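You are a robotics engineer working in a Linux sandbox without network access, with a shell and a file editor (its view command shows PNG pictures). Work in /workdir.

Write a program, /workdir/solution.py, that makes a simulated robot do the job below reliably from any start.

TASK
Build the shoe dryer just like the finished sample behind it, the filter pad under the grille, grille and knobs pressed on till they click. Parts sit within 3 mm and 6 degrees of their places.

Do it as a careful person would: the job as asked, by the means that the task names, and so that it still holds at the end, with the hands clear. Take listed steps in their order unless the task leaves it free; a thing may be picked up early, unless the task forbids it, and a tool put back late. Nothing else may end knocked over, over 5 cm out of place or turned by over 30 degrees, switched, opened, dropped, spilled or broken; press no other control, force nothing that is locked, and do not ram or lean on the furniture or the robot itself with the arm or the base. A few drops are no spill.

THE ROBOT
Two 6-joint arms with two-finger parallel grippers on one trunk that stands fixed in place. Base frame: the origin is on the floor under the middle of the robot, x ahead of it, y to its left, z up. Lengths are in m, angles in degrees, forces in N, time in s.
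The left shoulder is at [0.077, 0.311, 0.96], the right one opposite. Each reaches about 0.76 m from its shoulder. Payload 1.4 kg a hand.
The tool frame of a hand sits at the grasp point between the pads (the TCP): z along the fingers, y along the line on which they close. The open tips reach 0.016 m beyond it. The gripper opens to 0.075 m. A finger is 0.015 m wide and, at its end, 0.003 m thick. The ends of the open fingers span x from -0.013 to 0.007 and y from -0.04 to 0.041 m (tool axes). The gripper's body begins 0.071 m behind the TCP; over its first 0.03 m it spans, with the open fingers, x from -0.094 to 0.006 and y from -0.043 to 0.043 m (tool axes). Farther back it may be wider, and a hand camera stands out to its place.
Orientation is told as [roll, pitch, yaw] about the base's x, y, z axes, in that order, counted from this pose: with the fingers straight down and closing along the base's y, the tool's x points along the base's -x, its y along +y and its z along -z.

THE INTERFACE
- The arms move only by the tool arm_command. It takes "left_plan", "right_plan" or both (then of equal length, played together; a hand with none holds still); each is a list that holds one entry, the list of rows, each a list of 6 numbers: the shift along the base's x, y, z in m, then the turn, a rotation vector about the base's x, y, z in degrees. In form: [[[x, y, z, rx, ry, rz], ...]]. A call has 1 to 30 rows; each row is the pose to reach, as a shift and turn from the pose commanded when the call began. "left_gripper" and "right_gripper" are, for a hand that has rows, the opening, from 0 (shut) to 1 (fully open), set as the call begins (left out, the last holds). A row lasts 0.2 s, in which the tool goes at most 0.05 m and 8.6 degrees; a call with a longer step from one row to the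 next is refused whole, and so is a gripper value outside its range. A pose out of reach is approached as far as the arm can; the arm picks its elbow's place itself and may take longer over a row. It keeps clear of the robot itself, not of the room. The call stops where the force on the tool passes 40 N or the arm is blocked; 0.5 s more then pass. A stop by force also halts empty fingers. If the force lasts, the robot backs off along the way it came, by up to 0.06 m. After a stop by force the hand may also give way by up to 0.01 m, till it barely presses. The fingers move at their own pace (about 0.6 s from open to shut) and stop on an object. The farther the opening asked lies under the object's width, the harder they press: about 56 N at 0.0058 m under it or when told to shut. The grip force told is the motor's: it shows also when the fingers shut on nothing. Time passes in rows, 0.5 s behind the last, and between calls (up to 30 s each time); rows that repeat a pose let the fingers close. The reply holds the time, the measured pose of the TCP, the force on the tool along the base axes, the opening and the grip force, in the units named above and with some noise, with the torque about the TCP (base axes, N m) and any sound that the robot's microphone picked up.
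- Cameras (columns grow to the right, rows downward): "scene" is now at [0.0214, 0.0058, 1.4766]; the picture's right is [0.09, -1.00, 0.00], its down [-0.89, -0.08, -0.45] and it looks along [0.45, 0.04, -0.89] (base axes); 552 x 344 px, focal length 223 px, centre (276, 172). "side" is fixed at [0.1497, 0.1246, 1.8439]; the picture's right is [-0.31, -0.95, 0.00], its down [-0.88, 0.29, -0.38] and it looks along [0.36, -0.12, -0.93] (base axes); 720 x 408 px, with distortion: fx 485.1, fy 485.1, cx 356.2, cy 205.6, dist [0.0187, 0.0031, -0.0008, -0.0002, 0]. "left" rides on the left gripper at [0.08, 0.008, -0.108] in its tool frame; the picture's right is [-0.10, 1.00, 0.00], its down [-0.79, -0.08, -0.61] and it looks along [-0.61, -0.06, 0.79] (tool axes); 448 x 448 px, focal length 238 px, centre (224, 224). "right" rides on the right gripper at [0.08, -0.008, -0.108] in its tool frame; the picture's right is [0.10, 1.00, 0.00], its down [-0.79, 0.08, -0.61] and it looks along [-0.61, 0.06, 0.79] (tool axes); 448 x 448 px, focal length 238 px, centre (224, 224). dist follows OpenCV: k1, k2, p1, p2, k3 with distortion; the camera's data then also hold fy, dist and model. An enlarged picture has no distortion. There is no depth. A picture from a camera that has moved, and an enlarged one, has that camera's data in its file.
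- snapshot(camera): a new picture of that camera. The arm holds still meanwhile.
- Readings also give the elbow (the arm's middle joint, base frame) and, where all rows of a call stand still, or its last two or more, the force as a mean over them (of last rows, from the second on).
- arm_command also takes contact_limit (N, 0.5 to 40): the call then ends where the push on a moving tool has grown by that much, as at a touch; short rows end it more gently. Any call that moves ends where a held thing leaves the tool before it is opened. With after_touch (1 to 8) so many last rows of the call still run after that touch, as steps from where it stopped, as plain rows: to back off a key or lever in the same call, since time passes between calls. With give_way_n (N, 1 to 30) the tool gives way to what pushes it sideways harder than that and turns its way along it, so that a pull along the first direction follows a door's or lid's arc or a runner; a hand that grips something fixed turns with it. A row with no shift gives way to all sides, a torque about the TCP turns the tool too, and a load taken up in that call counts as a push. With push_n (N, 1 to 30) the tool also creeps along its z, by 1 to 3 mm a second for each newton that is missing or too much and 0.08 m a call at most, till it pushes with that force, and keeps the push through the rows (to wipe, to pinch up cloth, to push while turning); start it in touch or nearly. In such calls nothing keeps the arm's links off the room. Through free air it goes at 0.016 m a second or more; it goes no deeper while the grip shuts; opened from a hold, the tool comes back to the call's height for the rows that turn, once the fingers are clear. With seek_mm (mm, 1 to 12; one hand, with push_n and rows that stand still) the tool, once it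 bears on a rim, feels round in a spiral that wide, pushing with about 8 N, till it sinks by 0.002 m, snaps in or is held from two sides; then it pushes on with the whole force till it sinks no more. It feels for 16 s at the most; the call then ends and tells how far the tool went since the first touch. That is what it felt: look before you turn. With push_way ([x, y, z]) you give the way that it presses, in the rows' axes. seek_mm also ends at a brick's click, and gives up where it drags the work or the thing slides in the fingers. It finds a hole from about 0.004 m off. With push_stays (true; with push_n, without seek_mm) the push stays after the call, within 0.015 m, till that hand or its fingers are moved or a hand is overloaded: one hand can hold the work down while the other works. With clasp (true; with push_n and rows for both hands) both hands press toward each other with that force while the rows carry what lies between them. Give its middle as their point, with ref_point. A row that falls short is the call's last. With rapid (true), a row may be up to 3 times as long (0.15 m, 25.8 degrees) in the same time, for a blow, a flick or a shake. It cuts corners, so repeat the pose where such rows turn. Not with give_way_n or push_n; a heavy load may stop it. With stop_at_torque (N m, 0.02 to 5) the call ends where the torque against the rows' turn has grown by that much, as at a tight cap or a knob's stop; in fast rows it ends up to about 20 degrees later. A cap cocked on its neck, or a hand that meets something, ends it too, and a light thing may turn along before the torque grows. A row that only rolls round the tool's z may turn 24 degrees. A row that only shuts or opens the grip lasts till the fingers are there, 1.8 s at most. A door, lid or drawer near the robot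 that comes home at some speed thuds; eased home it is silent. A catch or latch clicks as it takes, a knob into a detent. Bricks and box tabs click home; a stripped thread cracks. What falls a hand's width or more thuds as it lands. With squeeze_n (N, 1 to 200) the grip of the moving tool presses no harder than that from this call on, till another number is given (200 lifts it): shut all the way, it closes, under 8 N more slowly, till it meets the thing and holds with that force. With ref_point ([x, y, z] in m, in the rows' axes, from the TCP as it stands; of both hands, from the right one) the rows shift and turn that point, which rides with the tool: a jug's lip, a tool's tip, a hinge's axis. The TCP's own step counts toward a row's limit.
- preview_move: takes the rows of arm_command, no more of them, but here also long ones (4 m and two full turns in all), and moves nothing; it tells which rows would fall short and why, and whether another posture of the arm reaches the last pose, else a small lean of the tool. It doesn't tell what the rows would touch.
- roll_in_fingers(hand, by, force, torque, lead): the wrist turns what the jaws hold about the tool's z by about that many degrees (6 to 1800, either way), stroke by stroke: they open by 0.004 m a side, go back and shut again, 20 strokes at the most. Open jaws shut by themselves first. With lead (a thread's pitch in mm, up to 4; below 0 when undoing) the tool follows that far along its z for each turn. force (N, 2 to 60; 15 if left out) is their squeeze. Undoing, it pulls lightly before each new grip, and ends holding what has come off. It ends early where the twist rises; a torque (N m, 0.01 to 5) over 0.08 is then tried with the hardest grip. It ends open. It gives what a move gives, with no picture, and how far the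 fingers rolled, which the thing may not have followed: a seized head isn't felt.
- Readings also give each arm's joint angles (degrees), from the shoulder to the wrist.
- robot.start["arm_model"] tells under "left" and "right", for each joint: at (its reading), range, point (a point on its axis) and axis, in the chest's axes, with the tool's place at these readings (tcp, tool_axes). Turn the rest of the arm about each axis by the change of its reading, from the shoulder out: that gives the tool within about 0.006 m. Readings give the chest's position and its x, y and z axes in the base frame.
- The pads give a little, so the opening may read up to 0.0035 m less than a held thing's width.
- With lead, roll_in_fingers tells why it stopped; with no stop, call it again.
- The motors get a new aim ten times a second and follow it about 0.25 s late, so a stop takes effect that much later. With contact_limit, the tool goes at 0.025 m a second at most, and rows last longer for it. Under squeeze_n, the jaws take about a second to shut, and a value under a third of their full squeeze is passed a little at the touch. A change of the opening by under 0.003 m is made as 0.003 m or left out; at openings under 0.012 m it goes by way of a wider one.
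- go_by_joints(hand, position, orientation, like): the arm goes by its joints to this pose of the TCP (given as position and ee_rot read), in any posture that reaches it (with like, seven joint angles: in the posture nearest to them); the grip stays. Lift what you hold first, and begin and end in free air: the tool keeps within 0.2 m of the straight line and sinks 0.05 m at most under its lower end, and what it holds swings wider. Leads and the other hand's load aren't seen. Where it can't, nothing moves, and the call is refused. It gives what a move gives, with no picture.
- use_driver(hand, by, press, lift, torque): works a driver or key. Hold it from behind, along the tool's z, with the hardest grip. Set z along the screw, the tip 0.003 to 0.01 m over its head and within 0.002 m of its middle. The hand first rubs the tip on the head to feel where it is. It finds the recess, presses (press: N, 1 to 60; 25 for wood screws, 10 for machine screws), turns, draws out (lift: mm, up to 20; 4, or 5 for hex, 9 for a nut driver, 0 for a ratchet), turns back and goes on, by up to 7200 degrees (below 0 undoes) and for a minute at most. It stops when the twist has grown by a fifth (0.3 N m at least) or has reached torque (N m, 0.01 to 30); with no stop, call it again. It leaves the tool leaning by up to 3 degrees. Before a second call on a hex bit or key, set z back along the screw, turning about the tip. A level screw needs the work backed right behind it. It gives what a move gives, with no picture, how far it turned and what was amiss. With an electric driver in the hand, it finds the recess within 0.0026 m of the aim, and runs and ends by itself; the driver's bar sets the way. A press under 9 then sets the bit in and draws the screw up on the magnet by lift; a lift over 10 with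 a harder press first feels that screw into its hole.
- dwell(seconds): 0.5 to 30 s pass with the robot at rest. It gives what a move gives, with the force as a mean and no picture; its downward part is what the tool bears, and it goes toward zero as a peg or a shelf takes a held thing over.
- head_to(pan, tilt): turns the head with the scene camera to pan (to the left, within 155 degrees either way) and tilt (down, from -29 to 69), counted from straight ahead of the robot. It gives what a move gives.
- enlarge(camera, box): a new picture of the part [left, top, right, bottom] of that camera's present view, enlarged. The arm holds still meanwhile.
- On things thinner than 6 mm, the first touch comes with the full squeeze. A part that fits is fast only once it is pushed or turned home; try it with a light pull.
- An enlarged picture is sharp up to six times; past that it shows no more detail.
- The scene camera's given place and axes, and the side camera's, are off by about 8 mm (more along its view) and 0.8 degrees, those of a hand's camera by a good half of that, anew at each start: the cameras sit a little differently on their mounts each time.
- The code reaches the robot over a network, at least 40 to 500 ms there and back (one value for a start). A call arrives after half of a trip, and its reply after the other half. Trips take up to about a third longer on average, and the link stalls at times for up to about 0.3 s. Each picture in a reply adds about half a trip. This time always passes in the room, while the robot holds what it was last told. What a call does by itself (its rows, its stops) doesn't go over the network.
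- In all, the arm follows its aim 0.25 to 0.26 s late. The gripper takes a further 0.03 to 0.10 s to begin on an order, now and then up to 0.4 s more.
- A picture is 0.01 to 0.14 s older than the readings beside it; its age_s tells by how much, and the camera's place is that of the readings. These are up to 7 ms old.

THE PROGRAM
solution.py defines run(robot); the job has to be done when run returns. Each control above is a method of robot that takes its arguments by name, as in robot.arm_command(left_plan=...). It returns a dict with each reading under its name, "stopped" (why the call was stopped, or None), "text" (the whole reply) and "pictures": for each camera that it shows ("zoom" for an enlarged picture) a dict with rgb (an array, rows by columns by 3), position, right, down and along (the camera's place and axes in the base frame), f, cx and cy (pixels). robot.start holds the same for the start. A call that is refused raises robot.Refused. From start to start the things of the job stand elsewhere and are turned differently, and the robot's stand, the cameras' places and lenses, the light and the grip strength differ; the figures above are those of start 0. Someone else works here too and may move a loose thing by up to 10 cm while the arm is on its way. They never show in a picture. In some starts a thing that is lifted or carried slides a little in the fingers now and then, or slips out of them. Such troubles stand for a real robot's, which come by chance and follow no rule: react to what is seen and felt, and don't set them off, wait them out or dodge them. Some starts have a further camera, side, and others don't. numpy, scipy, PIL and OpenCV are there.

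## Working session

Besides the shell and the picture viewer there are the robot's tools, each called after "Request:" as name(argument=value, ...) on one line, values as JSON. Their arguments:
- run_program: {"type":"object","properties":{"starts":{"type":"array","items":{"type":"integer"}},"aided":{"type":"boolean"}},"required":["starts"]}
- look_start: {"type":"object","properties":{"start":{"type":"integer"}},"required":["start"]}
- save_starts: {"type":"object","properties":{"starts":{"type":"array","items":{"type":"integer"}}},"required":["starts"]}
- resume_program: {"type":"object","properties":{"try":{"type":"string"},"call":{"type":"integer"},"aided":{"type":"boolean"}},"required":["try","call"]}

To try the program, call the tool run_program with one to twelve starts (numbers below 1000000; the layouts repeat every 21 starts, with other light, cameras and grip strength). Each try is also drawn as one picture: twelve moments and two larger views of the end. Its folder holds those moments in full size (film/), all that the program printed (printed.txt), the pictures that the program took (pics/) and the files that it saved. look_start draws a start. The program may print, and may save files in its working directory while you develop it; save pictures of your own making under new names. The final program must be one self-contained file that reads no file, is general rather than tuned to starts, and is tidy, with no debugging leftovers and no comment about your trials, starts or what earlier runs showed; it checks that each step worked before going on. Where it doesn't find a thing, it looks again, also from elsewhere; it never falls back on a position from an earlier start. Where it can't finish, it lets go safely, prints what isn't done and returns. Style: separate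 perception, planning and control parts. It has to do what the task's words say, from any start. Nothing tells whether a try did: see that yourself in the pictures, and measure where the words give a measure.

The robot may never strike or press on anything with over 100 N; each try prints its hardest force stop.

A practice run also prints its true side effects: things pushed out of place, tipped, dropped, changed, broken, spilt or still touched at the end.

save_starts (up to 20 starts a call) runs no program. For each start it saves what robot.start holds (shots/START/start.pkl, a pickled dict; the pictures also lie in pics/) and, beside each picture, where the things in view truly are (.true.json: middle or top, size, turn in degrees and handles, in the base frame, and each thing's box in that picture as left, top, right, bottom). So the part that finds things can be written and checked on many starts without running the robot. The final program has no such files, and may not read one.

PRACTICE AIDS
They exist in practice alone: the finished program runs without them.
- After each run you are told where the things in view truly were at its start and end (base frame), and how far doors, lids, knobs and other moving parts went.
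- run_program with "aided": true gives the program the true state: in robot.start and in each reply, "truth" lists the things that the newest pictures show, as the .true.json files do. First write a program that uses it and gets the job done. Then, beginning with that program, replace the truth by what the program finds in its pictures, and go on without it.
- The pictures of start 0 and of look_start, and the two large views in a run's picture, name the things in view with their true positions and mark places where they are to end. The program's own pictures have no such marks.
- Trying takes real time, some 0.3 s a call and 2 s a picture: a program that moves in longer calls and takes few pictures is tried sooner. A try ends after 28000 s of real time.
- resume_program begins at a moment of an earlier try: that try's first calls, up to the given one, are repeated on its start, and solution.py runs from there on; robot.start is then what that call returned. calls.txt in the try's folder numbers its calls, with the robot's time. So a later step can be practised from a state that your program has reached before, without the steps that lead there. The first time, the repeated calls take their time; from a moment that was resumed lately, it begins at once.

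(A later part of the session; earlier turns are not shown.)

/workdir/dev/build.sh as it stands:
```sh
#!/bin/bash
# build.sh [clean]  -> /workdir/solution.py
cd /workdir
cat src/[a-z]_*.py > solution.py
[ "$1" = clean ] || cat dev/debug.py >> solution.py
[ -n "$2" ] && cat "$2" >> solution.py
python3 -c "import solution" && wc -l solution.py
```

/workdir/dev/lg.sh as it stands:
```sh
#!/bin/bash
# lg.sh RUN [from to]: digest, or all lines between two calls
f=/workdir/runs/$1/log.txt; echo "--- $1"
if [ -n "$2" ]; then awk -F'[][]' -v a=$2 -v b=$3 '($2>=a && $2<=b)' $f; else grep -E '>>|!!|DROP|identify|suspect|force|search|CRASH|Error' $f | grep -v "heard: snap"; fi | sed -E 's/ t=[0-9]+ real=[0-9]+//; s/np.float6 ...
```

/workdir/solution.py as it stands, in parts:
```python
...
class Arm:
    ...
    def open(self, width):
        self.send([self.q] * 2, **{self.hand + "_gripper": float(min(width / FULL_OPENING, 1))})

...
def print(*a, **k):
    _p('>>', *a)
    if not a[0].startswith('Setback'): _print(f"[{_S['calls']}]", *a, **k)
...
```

```bash
cd /workdir && W=190 dev/lg.sh 046_start114 45 125; echo; W=190 dev/lg.sh 046_start112 40 125; echo;  W=190 dev/lg.sh 046_start4002 30 62
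```

```text
--- 046_start114
[47] tips right (array([0.3, -1.2, 3.2]), array([0.1, -0. , 1.9]))
[47] calib right 7 res [0.6 0.8 0.5 0.1 0.1 0.1] [-0.1 0.4 -0.1 5.8 0.5 3.6 0.3 -0.2 -0.1 21.4 -5.6 -6.1 -0.3 -0.2 -0. -0.7 2.8 9.7 0.3 -0. -0.] [105.8 98.1 96.6]
[48] == filter pad left seat cost 1.4 w 32 tilt 0>0 from [377.2 -67.2 736.8] to [488.5 151.1 766.8]
[51] look 0.94 moved [-2.4 -0.9 2.4 0.1 -0.5 1.2] e[-1.9 -1.5 2.5] t0 tool err 
[54] look 0.86 moved [-0.6 -0.2 0.5 -0. 0.1 -0.] e[-2.5 -1.6 3.] t0 tool err [-0.5 0.6 1.5 -0. 0.3 0.1]
[57] hold 0.82 [-0.2 0.3 -3.3 -0. 0.1 0.] w 0.0317
[61] seat 0.89 [0.6 -0.9 36. 0.9 0.5 -0.] dhold [-0.8 0.1 -0.4 0.7] e[-0. -0.1 2.] t1
[61] >> Setback: the filter pad has shifted too far in the fingers.
[63] hold 0.96 [0. -0. 0.1 0.2 0.6 0.] w 0.0317
[65] hold 0.82 [0.1 -0. -0.1 -0.1 -1. -0.] w 0.0317
[76] == filter pad left seat cost 1.5 w 32 tilt -5>-5 from [438.3 278.6 736.8] to [488.5 151.1 766.8]
[79] look 0.04 moved [-1. -1.4 -0. 0. -0. 1.3] e[20.9 -49.6 0.] t0 tool err 
[79] >> Setback: the filter pad isn't where it was.
[88] search: missing 1 found [('filter pad', [417.0, 327.0, 737.0], (1.0))] still []
[91] identify filter pad 0.94 at [415.3 326.4 747.2] tilt 0 e[-0.7 -0.2 1.5] t0 1s
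[92] == filter pad left seat cost 1.8 w 32 tilt 30>30 from [415.4 326.5 738.2] to [488.5 151.1 766.8]
[95] look 0.89 moved [0.9 -0.5 -0.5 0.1 0.3 -0.5] e[0.3 -0.7 0.9] t0 tool err 
[98] look 0.82 moved [-0.1 0.4 0.6 0.1 0.5 0.3] e[0.2 -0.3 1.5] t0 tool err [1.4 -0.1 1.2 0.2 0.4 0.5]
[101] hold 0.77 [0.5 0.4 -1.1 0.3 -0.8 0.4] w 0.0317
[105] seat 0.80 [1.9 7. 37.3 0.7 -0.5 1.2] dhold [0.4 -0. -0.9 0.2] e[0.2 0.8 1.3] t1
[110] seat 0.87 [0.3 -0. 24.9 0.6 -0.1 -0.2] dhold [-0.4 -0. 0.1 0.7] e[0.5 0.9 1.] t0
[111] lower 24.9 14:7.8/4,1N True [-0.3 0.2]
[114] seat 0.80 [0.2 -0.5 17.2 0.7 -0.3 -0.2] dhold [-0.3 0.1 0.2 -0.] e[0.4 0.4 1.2] t0
[119] left 0.83 [0. -1.1 -0.2 -1.3 0. 0.2] dhold False e[0.3 -0.9 -0.2] t0

--- 046_start112
[44] tips right (array([-1.3, -1.6, 2.7]), array([-0.3, -0.1, 0.9]))
[44] calib right 7 res [0.9 0.4 0.4 0.1 0.1 0.1] [0.2 -0.4 0.1 0.2 2. 0.2 0.8 0.1 0.1 3.7 -2.2 0.1 0.1 -0. 0.1 -0.6 -0.9 -3.5 -0.2 -0.5 0.3] [102.8 99.5 97.8]
[48] identify filter pad 0.77 at [573.2 -385.2 750.3] tilt 1 e[-3.3 2.1 0.6] t0 6s
[49] == filter pad right table cost 3.0 w 32 tilt 19>20 from [573.2 -385.4 741.2] to [467.1 -414.4 740.7]
[52] look 0.87 moved [1.3 0.2 -0.6 0.4 -0.3 0.2] e[-2. 2.2 -0.1] t0 tool err 
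[55] look 0.85 moved [-0.1 0.9 -0.6 0.6 -0.1 -0.2] e[-2.1 3. -0.6] t0 tool err [-0.1 0.2 -1.5 0.7 -0.1 -0.3]
[58] hold 0.80 [-0.4 -0.2 -3.2 0.2 0.4 0.3] w 0.0317
[60] hold 0.85 [-1.2 -0.2 2.8 -0. -2.7 -0.] w 0.0317
[70] == filter pad right seat cost 1.9 w 60 tilt 30>30 from [471.8 -415.5 740.7] to [588.1 -42. 770.7]
[73] look 0.87 moved [-3.9 1.1 -0. 0.1 0.2 0.7] e[-3.1 -0.1 0.] t0 tool err 
[77] look 0.89 moved [-0.4 -2.1 -0.1 0.5 0.4 -0.3] e[-3.5 -2.2 -0.1] t0 tool err [-0.7 -1.4 -1.8 0.3 0.5 -0.3]
[80] hold 0.93 [2.2 -1. -3.8 0.2 -1.9 -0.1] w 0.0596
[85] seat 0.76 [3.4 -1.4 36.8 0.3 -0.2 -0.7] dhold [-1.2 0.8 2.5 -0.3] e[-0.3 0.4 0.8] t2
[91] seat 0.79 [-0.2 0.4 24. 0.1 -4.2 -0.] dhold [1.3 -0.1 1.2 -4.] e[-0.5 0.4 1.] t4
[99] seat 0.91 [-3.7 0.3 20.8 0.1 -1.2 0.4] dhold [-0.3 0.1 0.9 -1.3] e[0.4 0.4 -0.1] t1
[99] >> Setback: the filter pad has shifted too far in the fingers.
[101] hold 0.87 [-0.7 -0. 0.8 -0.1 -1.2 0.1] w 0.0596
[106] hold 0.83 [0.5 -0. -1.5 0.2 3.1 -0.] w 0.0596
[117] == filter pad right seat cost 2.7 w 60 tilt 35>35 from [457.6 60.5 740.7] to [588.1 -42. 770.7]
[121] look 0.85 moved [-1.3 3.5 2.1 0.2 0. 0.5] e[-1.4 3.5 2.2] t0 tool err 
[125] look 0.93 moved [-0.1 -0.3 0.4 -0.8 0.4 0.5] e[-1.4 3.3 2.5] t0 tool err [-0.1 -0.5 -0.3 -0.8 0.3 0.3]

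--- 046_start4002
[44] tips right (array([-0.7, -3.7, 3.6]), array([-0.2, -0.7, 0.5]))
[44] calib right 7 res [0.8 0.4 0.4 0.1 0.1 0.1] [0.9 -1.1 0. -2.4 -1.1 -2.1 1.5 -0.5 -0.3 -17.3 -4.3 -12.3 0.1 -0.1 0.4 2.3 1.9 0.6 -0.2 -0.1 0.3] [107.3 98.9 94.6]
[45] == filter pad right seat cost 2.0 w 60 tilt 35>35 from [492.6 -117.9 730.2] to [577.7 -46.4 760.2]
[48] look 0.01 moved [9.5 9.4 0.4 -0. -0. -11.7] e[94.4 -26.6 0.4] t0 tool err 
[48] >> Setback: the filter pad isn't where it was.
[55] search: missing 1 found [('filter pad', [407.0, -84.0, 730.0], (1.0))] still []
[59] identify filter pad 0.93 at [406.2 -82.9 740.1] tilt 1 e[-0.9 1. 0.9] t0 2s
[61] == filter pad right seat cost 2.7 w 60 tilt 40>40 from [406.2 -82.8 731.] to [577.7 -46.4 760.2]
```

```bash
cd /workdir && cat src/b_robot.py src/c_edges.py
```

```text
SIDES = {"left": 1, "right": -1}
UPPER_ARM, FOREARM, WRIST, HAND = 0.264, (0.245, 0, 0.06), 0.074, (0.044, 0, 0.1663)
TOOL_DOWN = rot(1, np.pi)
STIFFNESS = np.array([75, 75, 75, 14, 10, 10])   # of the joints, in N m per radian
COMMAND_LIMITS = np.array([[-147, -87, -70, -88, -88, -118], [147, 117, 84, 88, 88, 118]]) * DEG
STRAIGHT = -np.arctan2(FOREARM[0], FOREARM[2])   # the elbow's angle in a stretched arm
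STRETCHED = UPPER_ARM + norm(np.array(FOREARM))  # its length from shoulder to wrist


def shoulder_of(side):
    return shift(0.06, 0.3 * side, 0.96)


def chain(side, q):
    """Frames of the shoulder, upper arm, forearm, wrist and tool for joint angles along q's last axis."""
    q = np.moveaxis(q, -1, 0)
    shoulder = shoulder_of(side) @ rot(2, q[0]) @ shift(x=0.02)
    upper = shoulder @ rot(1, q[1])
    fore = upper @ shift(z=UPPER_ARM) @ rot(1, q[2])
    wrist = fore @ shift(*FOREARM) @ rot(1, q[3])
    tool = wrist @ shift(x=WRIST) @ rot(2, q[4]) @ rot(0, q[5]) @ rot(1, np.pi / 2) @ shift(*HAND)
    return shoulder, upper, fore, wrist, tool


def solve(side, T):
    """Joint angles for tool poses. Out of reach, the arm points toward them, nearly stretched."""
    flange = inv(shoulder_of(side)) @ T @ inv(shift(*HAND)) @ rot(1, -np.pi / 2)
    x, y, z = np.moveaxis(flange[..., :3, 3], -1, 0)
    swing = np.arctan2(y, x)
    M = rot(2, -swing) @ flange
    pitch = (np.arctan2(-M[..., 2, 0], M[..., 0, 0]) + np.pi / 2) % (2 * np.pi) - np.pi / 2
    out, up = np.hypot(x, y) - 0.02 - WRIST * np.cos(pitch), z + WRIST * np.sin(pitch)
    fore = norm(np.array(FOREARM))
    stretch = (out ** 2 + up ** 2 - UPPER_ARM ** 2 - fore ** 2) / (2 * UPPER_ARM * fore)
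    bend = np.arccos(np.clip(stretch, -1, np.cos(5 * DEG)))
    lean = np.arctan2(out, up) - np.arctan2(fore * np.sin(bend), UPPER_ARM + fore * np.cos(bend))
    elbow = bend + STRAIGHT
    yaw, roll = np.arcsin(np.clip(M[..., 1, 0], -1, 1)), np.arctan2(-M[..., 1, 2], M[..., 1, 1])
    return np.stack([swing, lean, elbow, pitch - lean - elbow, yaw, roll], -1)


def pressing(side, q, sideways):
    """By how much to command the joints beyond q for each newton with which the fingers are to press downward.

    A command that goes straight down also pushes along a slanting hand, which may slide the work over the table.
    That share of the push is held to `sideways`.
    """
    pinches = (chain(side, q + 1e-5 * np.eye(7, 6))[-1] @ shift(z=PINCH))[:, :3, 3]
    J = (pinches[:6] - pinches[6]).T / 1e-5
    force = np.linalg.solve(J / STIFFNESS @ J.T, UP)
    force /= -force[2]
    force[:2] /= max(norm(force[:2]) / sideways, 1)
    return force @ J / STIFFNESS


def finger_shape(side):
    """A finger in the tool's frame, with its inner face at y = 0."""
    tip, kink, root, foot = (rect(6 - back, thick, z, (6 + back) / 2, side * thick / 2)
                             for back, thick, z in ((-6, 3, 14), (-26, 8.5, -12), (-47, 18, -40), (-94, 28, -62)))
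    return Shape(sharp=[np.vstack([tip, kink]), np.vstack([kink, root]), np.vstack([root, foot])])


FINGERS = {side: finger_shape(side) for side in (-1, 1)}
PALM = Shape(sharp=[cuboid(100, 90, -104, -62, -44), cylinder(33, -200, -104, -44, sides=12)])
CAMERA_ARM = Shape(sharp=[cuboid(90, 20, -132, -114, 35), cuboid(30, 44, -136, -110, 92)])
LINKS = [Shape(sharp=[cuboid(110, 110, -75, 40, -10)]),
         Shape(sharp=[cuboid(70, 84, -30, 290)]),
         Shape(sharp=[cuboid(130, 100, -40, 95, 25), cuboid(200, 70, 25, 95, 180)]),
         Shape(sharp=[cuboid(140, 70, -35, 95, 38)])]
TRUNK = Shape(sharp=[cuboid(270, 880, 840, 895, 25), cuboid(90, 90, 895, 1400, -20)])

# For collision checks, the hand as spheres (x, y, z, radius). A finger's y counts from its inner face.
FINGER_SPHERES = MM * np.array([(x, r, z, r) for z, r, xs in (
    (13.5, 1.5, (-5, 5)), (5, 2.5, (-10, 3.5)), (-3, 3.5, (-17, -7, 2)), (-13, 4.5, (-24, -12, 1)),
    (-25, 6.5, (-30, -16, -2)), (-39, 9, (-40, -22, -4)), (-57, 13, (-84, -58, -32, -8))) for x in xs])
HAND_SPHERES = MM * np.array([(x, y, -84, 24) for x in (-72, -44, -16) for y in (-22, 22)]
                             + [(-44, 0, z, 36) for z in (-120, -150, -180)]
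                             + [(x, 0, -122, 15) for x in (10, 35, 60)] + [(89, y, -116, 21) for y in (-8, 8)])
LENS = MM * np.array([80, 0, -108])
FOREARM_SPHERES = MM * np.array([(x, 0, 60, 42) for x in (85, 125, 165, 205, 245)])
WRIST_SPHERES = MM * np.array([(37, 0, 0, 40), (74, 0, 55, 45)])


def hand_spheres(opening):
    """The hand's spheres in the tool's frame, for an opening or an array of them."""
    finger = FINGER_SPHERES + np.multiply.outer(opening, [0, 0.5, 0, 0])[..., None, :]
    body = np.broadcast_to(HAND_SPHERES, finger.shape[:-2] + HAND_SPHERES.shape)
    return np.concatenate([finger, finger * [1, -1, 1, 1], body], -2)


def carried(T, spheres):
    centres = apply(T, spheres[..., :3])
    return np.concatenate([centres, np.broadcast_to(spheres[..., 3:], centres.shape[:-1] + (1,))], -1)


def hand_things(tool, opening):
    return [(FINGERS[side], tool @ shift(y=side * opening / 2)) for side in FINGERS] + [(PALM, tool)]


def fingertips(opening):
    tips = [solid + [0, side * opening / 2, 0] for side in FINGERS for solid in FINGERS[side].solids[:2]]
    return Shape(smooth=np.array(tips) / MM)


class ArmModel:
    """Where an arm truly is for given readings. Its errors are learnt from its camera's views."""

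    # Errors: the six joints' zeros, the sag of three joints per metre of lever, the arm's root, the camera's mount.
    PRIOR = np.r_[np.array([1.5, 2, 2, 3, 3, 3, 1.5, 1.5, 1.5]) * DEG,
                  spread(15, [0.3, 0.3, 1]), spread([4, 4, 7], 0.5)]
    UNEXPLAINED = spread(0.7, 0.2)
    TCP_DOUBT = np.array([0.3, 0.5, 1.5]) * MM

    def __init__(self, side, lens, ahead):
        self.side, self.lens = side, lens
        self.errors, self.covariance = np.zeros(len(self.PRIOR)), np.diag(self.PRIOR ** 2)
        self.sightings, self.tcps = [], []
        self.outset = np.zeros(2)   # by how much the true wrist lies farther out than the joints' errors explain
        self.face(ahead)

    def face(self, ahead):
        """Keeps the arm on the side of the work, since the room behind the robot is unknown."""
        self.ahead = ahead
        self.low = np.array([max(ahead / DEG - 105, -145), -45, -69, -88, -88, -118]) * DEG
        self.high = np.array([min(ahead / DEG + 105, 145), 116, 80, 88, 88, 118]) * DEG

    @property
    def drift(self):
        """How far a hand that hangs straight ahead is off its reading. Mostly, that is the error of the world frame."""
        q = np.array([0, 30, -10, 70, 0, 0]) * DEG
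        return (self.tool(q) - chain(self.side, q)[-1])[:2, 3]

    def outset_at(self, q):
        return np.cos(q[..., 0]) * self.outset[0] + np.sin(q[..., 0]) * self.outset[1]

    def slack(self, q, caution=1.0):
        """How far the joints are from their limits. A millimetre of reach that is left counts as a degree.

        An outset, either way, costs that much reach: beyond it the true arm no longer follows the readings.
        With less caution, the hand may fall short by the rest.
        """
        spare = STRETCHED * (1 - np.cos((q[..., 2] + self.errors[2] - STRAIGHT) / 2))
        spare = spare - np.maximum(caution * abs(self.outset_at(q)), 0.5 * MM)
        return np.minimum(np.minimum(q - self.low, self.high - q).min(-1), spare / MM * DEG)

    def within_reach(self, q):
        """Joint angles that the arm can be sent to. An elbow that is too straight is bent without turning the hand."""
        outset = self.outset_at(q)
        least_bend = 2 * np.arccos(1 - np.maximum(outset - 3 * MM, abs(outset) / 2) / STRETCHED)
        least = np.maximum(STRAIGHT + least_bend - self.errors[2], COMMAND_LIMITS[0, 2])
        excess = np.maximum(least - q[..., 2], 0)
        return np.clip(q + excess[..., None] * [0, -0.49, 1, -0.51, 0, 0], *COMMAND_LIMITS)

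    def bias(self, q, errors):
        _, upper, fore, wrist, tool = chain(self.side, q)
        hand = (tool @ shift(-0.044, 0, -0.1))[..., :2, 3]
        outward = np.stack([np.cos(q[..., 0]), np.sin(q[..., 0])], -1)
        levers = np.stack([((hand - joint[..., :2, 3]) * outward).sum(-1) for joint in (upper, fore, wrist)], -1)
        return errors[:6] + (levers * errors[6:9]) @ np.eye(6)[1:4]

    def root(self, errors):
        return shoulder_of(self.side) @ twist(errors[9:15]) @ inv(shoulder_of(self.side))

    def frames(self, q, errors=None):
        errors = self.errors if errors is None else errors
        return [self.root(errors) @ frame for frame in chain(self.side, q + self.bias(q, errors))]

    def tool(self, q):
        return self.frames(q)[-1]

    def camera(self, q, errors=None):
        errors = self.errors if errors is None else errors
        return self.frames(q, errors)[-1] @ self.lens @ twist(errors[15:])

    @property
    def mount(self):
        """The camera's pose in the tool's frame."""
        return self.lens @ twist(self.errors[15:])

    def joints_at(self, camera):
        return self.joints(camera @ inv(self.mount))

    def joints(self, T):
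        """The readings at which the tool truly has these poses. Out of reach, they lie beyond the limits."""
        true = solve(self.side, inv(self.root(self.errors)) @ T)
        return true - self.bias(true - self.errors[:6], self.errors)

    def things(self, q, opening):
        frames = self.frames(q)
        return hand_things(frames[-1], opening) + list(zip(LINKS, frames))

    def link_spheres(self, q):
        _, _, fore, wrist, _ = self.frames(q)
        return np.concatenate([carried(fore, FOREARM_SPHERES), carried(wrist, WRIST_SPHERES)], -2)

    def doubt(self, q, T):
        """Covariance, in its own frame, of where a thing at T will appear to the camera."""
        seen = inv(self.camera(q)) @ T
        steps = np.eye(len(self.errors)) * 1e-5
        J = np.array([untwist(inv(T) @ self.camera(q, self.errors + step) @ seen) for step in steps]).T / 1e-5
        return J @ self.covariance @ J.T + np.diag(self.UNEXPLAINED ** 2)

    def learn(self, q, base, seen, information):
        """Takes in that the base, standing at `base`, had the pose `seen` in the camera's frame."""
        covariance = inv(information + np.eye(6)) + np.diag(self.UNEXPLAINED ** 2)
        self.sightings.append((q, inv(base), seen, np.linalg.cholesky(inv(covariance)).T))
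        self.refit()

    def learn_tcp(self, seen):
        """Takes in where the TCP lies in the camera's frame."""
        self.tcps.append(seen)
        self.refit()

    def refit(self):
        qs, into_base, seens, weights = map(np.array, zip(*self.sightings))

        def misfit(scaled):
            errors = scaled * self.PRIOR
            off = into_base @ self.camera(qs, errors) @ seens
            off = np.c_[off[:, :3, 3], Rotation.from_matrix(off[:, :3, :3]).as_rotvec()]
            tcp = np.reshape(self.tcps, (-1, 3)) - inv(self.lens @ twist(errors[15:]))[:3, 3]
            return np.r_[np.einsum("nij,nj->ni", weights, off).ravel(), (tcp / self.TCP_DOUBT).ravel(), scaled]

        result = least_squares(misfit, self.errors / self.PRIOR, loss="soft_l1", f_scale=2.5)
        self.errors = result.x * self.PRIOR
        self.covariance = inv(result.jac.T @ result.jac) * np.outer(self.PRIOR, self.PRIOR)


# ======================================================================================================
# Perception: fitting a shape's edges to a picture
# ======================================================================================================


def camera_pose(picture):
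    return pose(np.array([picture["right"], picture["down"], picture["along"]]).T, picture["position"])


def intrinsics(f, centre):
    return np.array([[f, 0, centre[0]], [0, f, centre[1]], [0, 0, 1]])


def project(camera, f, centre, points):
    p = apply(inv(camera), points)
    return p[..., :2] / np.maximum(p[..., 2:], 1e-3) * f + centre


class View:
    """A picture, with the pose T that its camera is believed to have had."""

    def __init__(self, rgb, f, centre, T, colours=COLOURS, shown=None):
        self.rgb, self.f, self.centre, self.T, self.colours = rgb, f, np.asarray(centre), T, colours
        self.shown = np.ones(rgb.shape[:2], np.uint8) if shown is None else shown
        self.size = np.array(rgb.shape[1::-1])
        self.image = cv2.GaussianBlur(rgb.astype(np.float32), (0, 0), 0.8)
        self.cache = {}

    def facing(self, point, radius, size):
        """The part of the view within the radius round a point, as a camera aimed at that point would see it."""
        way = point - self.T[:3, 3]
        T = moved(self.T, np.r_[0, 0, 0, turn_between(self.T[:3, 2], way)])
        f, centre = size / 2 * norm(way) / radius, np.full(2, (size - 1) / 2)
        source = intrinsics(self.f, self.centre) @ self.T[:3, :3].T @ T[:3, :3] @ inv(intrinsics(f, centre))
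        image = cv2.GaussianBlur(self.rgb, (0, 0), 0.4 * self.f / f) if self.f > 1.5 * f else self.rgb
        flags = cv2.INTER_LINEAR | cv2.WARP_INVERSE_MAP
        rgb = cv2.warpPerspective(image, source, (size, size), flags=flags, borderMode=cv2.BORDER_REPLICATE)
        shown = cv2.warpPerspective(self.shown, source, (size, size), flags=flags)
        return View(rgb, f, centre, T, self.colours, shown)

    def pixels(self, points, T=np.eye(4)):
        return project(inv(T) @ self.T, self.f, self.centre, points)

    def rays(self, pixels):
        flat = (np.asarray(pixels, float) - self.centre) / self.f
        return np.concatenate([flat, np.ones(flat.shape[:-1] + (1,))], -1) @ self.T[:3, :3].T

    def on_level(self, pixels, z):
        """Where the pixels' rays meet the level plane at height z."""
        rays = self.rays(pixels)
        return self.T[:3, 3] + rays * (z - self.T[2, 3]) / np.minimum(rays[..., 2:], -1e-3)

    def holds(self, pixels, border=4):
        return ((pixels > border) & (pixels < self.size - 1 - border)).all(-1)


def likeness(view, colour):
    """For each pixel, from 0 to 1, how well it matches a colour."""
    if colour not in view.cache:
        hue, saturation, value = cv2.split(cv2.cvtColor(view.image / 255, cv2.COLOR_RGB2HSV))
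        saturation *= value / (value + 0.02)
        match = 0
        for (h0, h1), (s0, s1), (v0, v1) in view.colours[colour]:
            beyond = [(abs((hue - (h0 + h1) / 2 + 180) % 360 - 180) - (h1 - h0) / 2) / 6 - (h1 - h0 == 360),
                      (s0 - saturation) / 0.14 - (s0 == 0), (saturation - s1) / 0.14 - (s1 == 1),
                      (v0 - value) / 0.1 - (v0 == 0), (value - v1) / 0.14 - (v1 == 1)]
            match = np.maximum(match, np.clip(0.5 - np.maximum.reduce(beyond), 0, 1))
        view.cache[colour] = match.astype(np.float32)
    return view.cache[colour]


def silhouette(view, things):
    """Mask of the pixels that (shape, pose) pairs cover."""
    mask = np.zeros(view.rgb.shape[:2], np.uint8)
    for shape, T in things:
        for solid in shape.solids:
            if apply(inv(view.T) @ T, solid)[:, 2].min() > 0.005:
                corners = np.clip(view.pixels(solid, T), -2e4, 2e4)
                cv2.fillConvexPoly(mask, cv2.convexHull((corners * 16).astype(np.int32)), 1, shift=4)
    return mask


def grown(mask, by):
    disc = cv2.getStructuringElement(cv2.MORPH_ELLIPSE, (2 * abs(by) + 1,) * 2)
    return (cv2.dilate if by > 0 else cv2.erode)(mask, disc)


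def lookup(image, pixels):
    x, y = pixels[..., 0].astype(np.float32), pixels[..., 1].astype(np.float32)
    return cv2.remap(image, x, y, cv2.INTER_LINEAR, borderMode=cv2.BORDER_REPLICATE)


def hidden(points, eye, shape):
    """Which points a shape hides from the eye, all in the shape's frame."""
    way, length = unit(eye - points), norm(eye - points)
    out = np.zeros(len(points), bool)
    along = ((shape.middle - points) * way).sum(1, keepdims=True)
    near = np.flatnonzero(norm(points + along * way - shape.middle) < shape.radius)
    for planes in shape.planes if len(near) else ():
        height = points[near] @ planes[:, :3].T + planes[:, 3] + 5e-5
        slope = way[near] @ planes[:, :3].T
        t = -height / np.where(abs(slope) < 1e-9, 1e-9, slope)
        enter, leave = np.where(slope <= -1e-9, t, -9).max(1), np.where(slope > -1e-9, t, 9).min(1)
        out[near] |= np.maximum(enter, 6e-4) < np.minimum(leave, length[near])
    if len(shape.pits):
        at_rim = points[:, :2] - way[:, :2] * points[:, 2:] / np.maximum(way[:, 2:], 1e-3)
        within = [(abs(p[:, None] - shape.pits[:, 2:]) < shape.pits[:, :2] / 2).all(2) for p in (at_rim, points[:, :2])]
        out &= ~((within[0] & within[1]).any(1) & (points[:, 2] < 0))
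    return out


@dataclass
class EdgePoints:
    points: np.ndarray    # in the shape's frame
    pixels: np.ndarray
    normals: np.ndarray   # in the picture: into a marking, out of an outline
    outline: np.ndarray
    marking: np.ndarray


def edge_points(shape, T, view, others=(), gap=5, most=500, vents=True):
    """Points along those edges of a shape that the view shows; `others` are (shape, pose) pairs in the way."""
    eye, roles = (inv(T) @ view.T)[:3, 3], shape.roles
    facing = np.einsum("ekj,ej->ek", shape.normals, unit(eye - shape.ends[:, 0]))
    outline = (facing.prod(1) < 0) & (roles != RIDGE)
    crease = (facing.min(1) > 0.25 * np.isin(roles, (RIDGE, VENT))) & (roles != SMOOTH) & (vents | (roles != VENT))
    edges = np.flatnonzero(outline | crease)
    ahead = (apply(inv(view.T) @ T, shape.ends[edges])[..., 2] > 0.01).all(1)
    ends = view.pixels(shape.ends[edges], T)
    length = np.minimum(norm(ends[:, 1] - ends[:, 0]), 3000) * ahead
    total = np.r_[0, np.cumsum(length)]
    at = np.arange(gap / 2, total[-1], gap)
    k = np.searchsorted(total, at) - 1
    edges, share = edges[k], ((at - total[k]) / length[k])[:, None]
    points = shape.ends[edges, 0] * (1 - share) + shape.ends[edges, 1] * share
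    keep = np.flatnonzero(view.holds(view.pixels(points, T)))
    keep = keep[::1 + len(keep) // most]
    keep = keep[~hidden(points[keep], eye, shape)]
    for other, where in others:
        X = inv(where) @ T
        keep = keep[~hidden(apply(X, points[keep]), apply(X, eye[None])[0], other)]
    edges, points = edges[keep], points[keep]
    pixels = view.pixels(points, T)
    tangent = unit(view.pixels(points + 1e-4 * unit(shape.ends[edges, 1] - shape.ends[edges, 0]), T) - pixels)
    normals = np.c_[tangent[:, 1], -tangent[:, 0]]
    outward = view.pixels(points + 1e-4 * shape.normals[edges].sum(1), T) - pixels
    normals[outline[edges] & ((outward * normals).sum(1) < 0)] *= -1
    return EdgePoints(points, pixels, normals, outline[edges], roles[edges] >= DARK)


def find_edges(view, seen, reach, colour=None):
    """For each edge point: how far along its normal the likeliest edge lies, and how clear it is (0 to 1)."""
    steps = np.arange(-np.ceil(2 * reach) - 3, np.ceil(2 * reach) + 4)
    line = seen.pixels[:, None] + steps[:, None] * seen.normals[:, None]
    aside = 1.5 * seen.normals[:, None, ::-1] * [-1, 1]
    profile = sum(lookup(view.image, line + k * aside) for k in (-1, 0, 1)) / 3
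    change = profile[:, 2:] - profile[:, :-2]
    slope = norm(change)
    slope[seen.marking[:, None] & (change.sum(2) > 0)] = 0
    peaks = np.zeros_like(slope)
    peaks[:, 1:-1] = slope[:, 1:-1] * ((slope[:, 1:-1] >= slope[:, 2:]) & (slope[:, 1:-1] > slope[:, :-2]))
    strength = np.maximum(peaks * 14 / np.sqrt(norm(profile[:, 1:-1]) + 60) - 5, 0)
    clear = np.minimum(strength / 25, 1)
    merit = np.sqrt(strength) * np.exp(-0.5 * (steps[1:-1] / reach) ** 2)
    if colour:
        inside = lookup(likeness(view, colour), line[:, 1:-1] - 2.5 * seen.normals[:, None])
        fitting = np.where(seen.marking[:, None], 1, 0.15 + 0.85 * inside)
        merit, clear = merit * fitting, clear * fitting
    i, k = np.arange(len(merit)), merit.argmax(1).clip(1, merit.shape[1] - 2)
    a, b, c = slope[i, k - 1], slope[i, k], slope[i, k + 1]
    return steps[k + 1] + np.clip(0.5 * (a - c) / np.minimum(a - 2 * b + c, -1e-6), -0.5, 0.5), clear[i, k]


def edge_jacobian(view, T, points, normals):
    """Pixels that each point moves along its normal for a twist of the shape in its own frame."""
    M = inv(view.T) @ T
    p = apply(M, points)
    pull = np.c_[normals, -(normals * p[:, :2] / p[:, 2:]).sum(1)] * view.f / p[:, 2:] @ M[:3, :3]
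    return np.c_[pull, np.cross(points, pull)]


@dataclass
class Fit:
    T: np.ndarray
    quality: float = 0.0   # share of the edge points that lie on an edge of the picture
    count: int = 0
    information: np.ndarray = field(default_factory=lambda: np.zeros((6, 6)))


def fit_shape(shape, guess, sigma, views, others=(), colour=None, start=None, reaches=(6, 4, 3, 2, 1.5)):
    """The pose near the guess (standard deviations sigma, in the shape's frame) that fits the views best."""
    T = guess if start is None else start
    prior = np.diag(1 / np.asarray(sigma) ** 2) if np.ndim(sigma) == 1 else inv(sigma)
    result = Fit(T)
    for reach in reaches:
        matches = []
        for view in views:
            # Each vent looks like the next, so they only count once the rest has come close.
            close = reach <= max(2, 1.2 * MM * view.f / norm(T[:3, 3] - view.T[:3, 3]))
            seen = edge_points(shape, T, view, others, vents=close)
            if len(seen.points) >= 5:
                offset, clear = find_edges(view, seen, reach, colour)
                matches.append((view, seen, seen.pixels + offset[:, None] * seen.normals, clear))
        if not matches:
            return Fit(T)
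        for softness in (0.8, 0.6, 0.45):
            information, pull, hits = np.zeros((6, 6)), -prior @ untwist(inv(guess) @ T), []
            for view, seen, targets, clear in matches:
                miss = ((targets - view.pixels(seen.points, T)) * seen.normals).sum(1)
                J = edge_jacobian(view, T, seen.points, seen.normals)
                weight = clear / (1 + (miss / (reach * softness)) ** 2) ** 2 / 4
                information += J.T @ (J * weight[:, None])
                pull += J.T @ (weight * miss)
                hits.append(np.minimum(3 * clear, 1) * (abs(miss) < 1.3))
            T = T @ twist(np.linalg.solve(prior + information, pull))
        hits = np.concatenate(hits)
        result = Fit(T, float(hits.mean()), len(hits), information)
    return result
```

```bash
cd /workdir && dev/build.sh clean && python3 - <<'EOF'
import ast,re
s=open('solution.py').read();t=ast.parse(s)
names=set()
for n in ast.walk(t):
    if isinstance(n,(ast.FunctionDef,ast.ClassDef)): names.add(n.name)
    if isinstance(n,ast.Name) and isinstance(n.ctx,ast.Store): names.add(n.id)
    if isinstance(n,ast.arg): names.add(n.arg)
    if isinstance(n,ast.alias): names.add(n.asname or n.name)
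print([n for n in names if len(re.findall(r'\b'+n+r'\b',s))<2])
for f in ast.walk(t):
    if isinstance(f,ast.FunctionDef):
        st={n.id for n in ast.walk(f) if isinstance(n,ast.Name) and isinstance(n.ctx,ast.Store)}|{a.arg for a in f.args.args}
        ld={n.id for n in ast.walk(f) if isinstance(n,ast.Name) and isinstance(n.ctx,ast.Load)}
        u=st-ld-{'_','self'}
        if u: print(f.name,u)
EOF
```

```text
2651 solution.py
[]
```

```bash
cd /workdir && cp solution.py dev/solution_047.py
```

```text
(no output)
```

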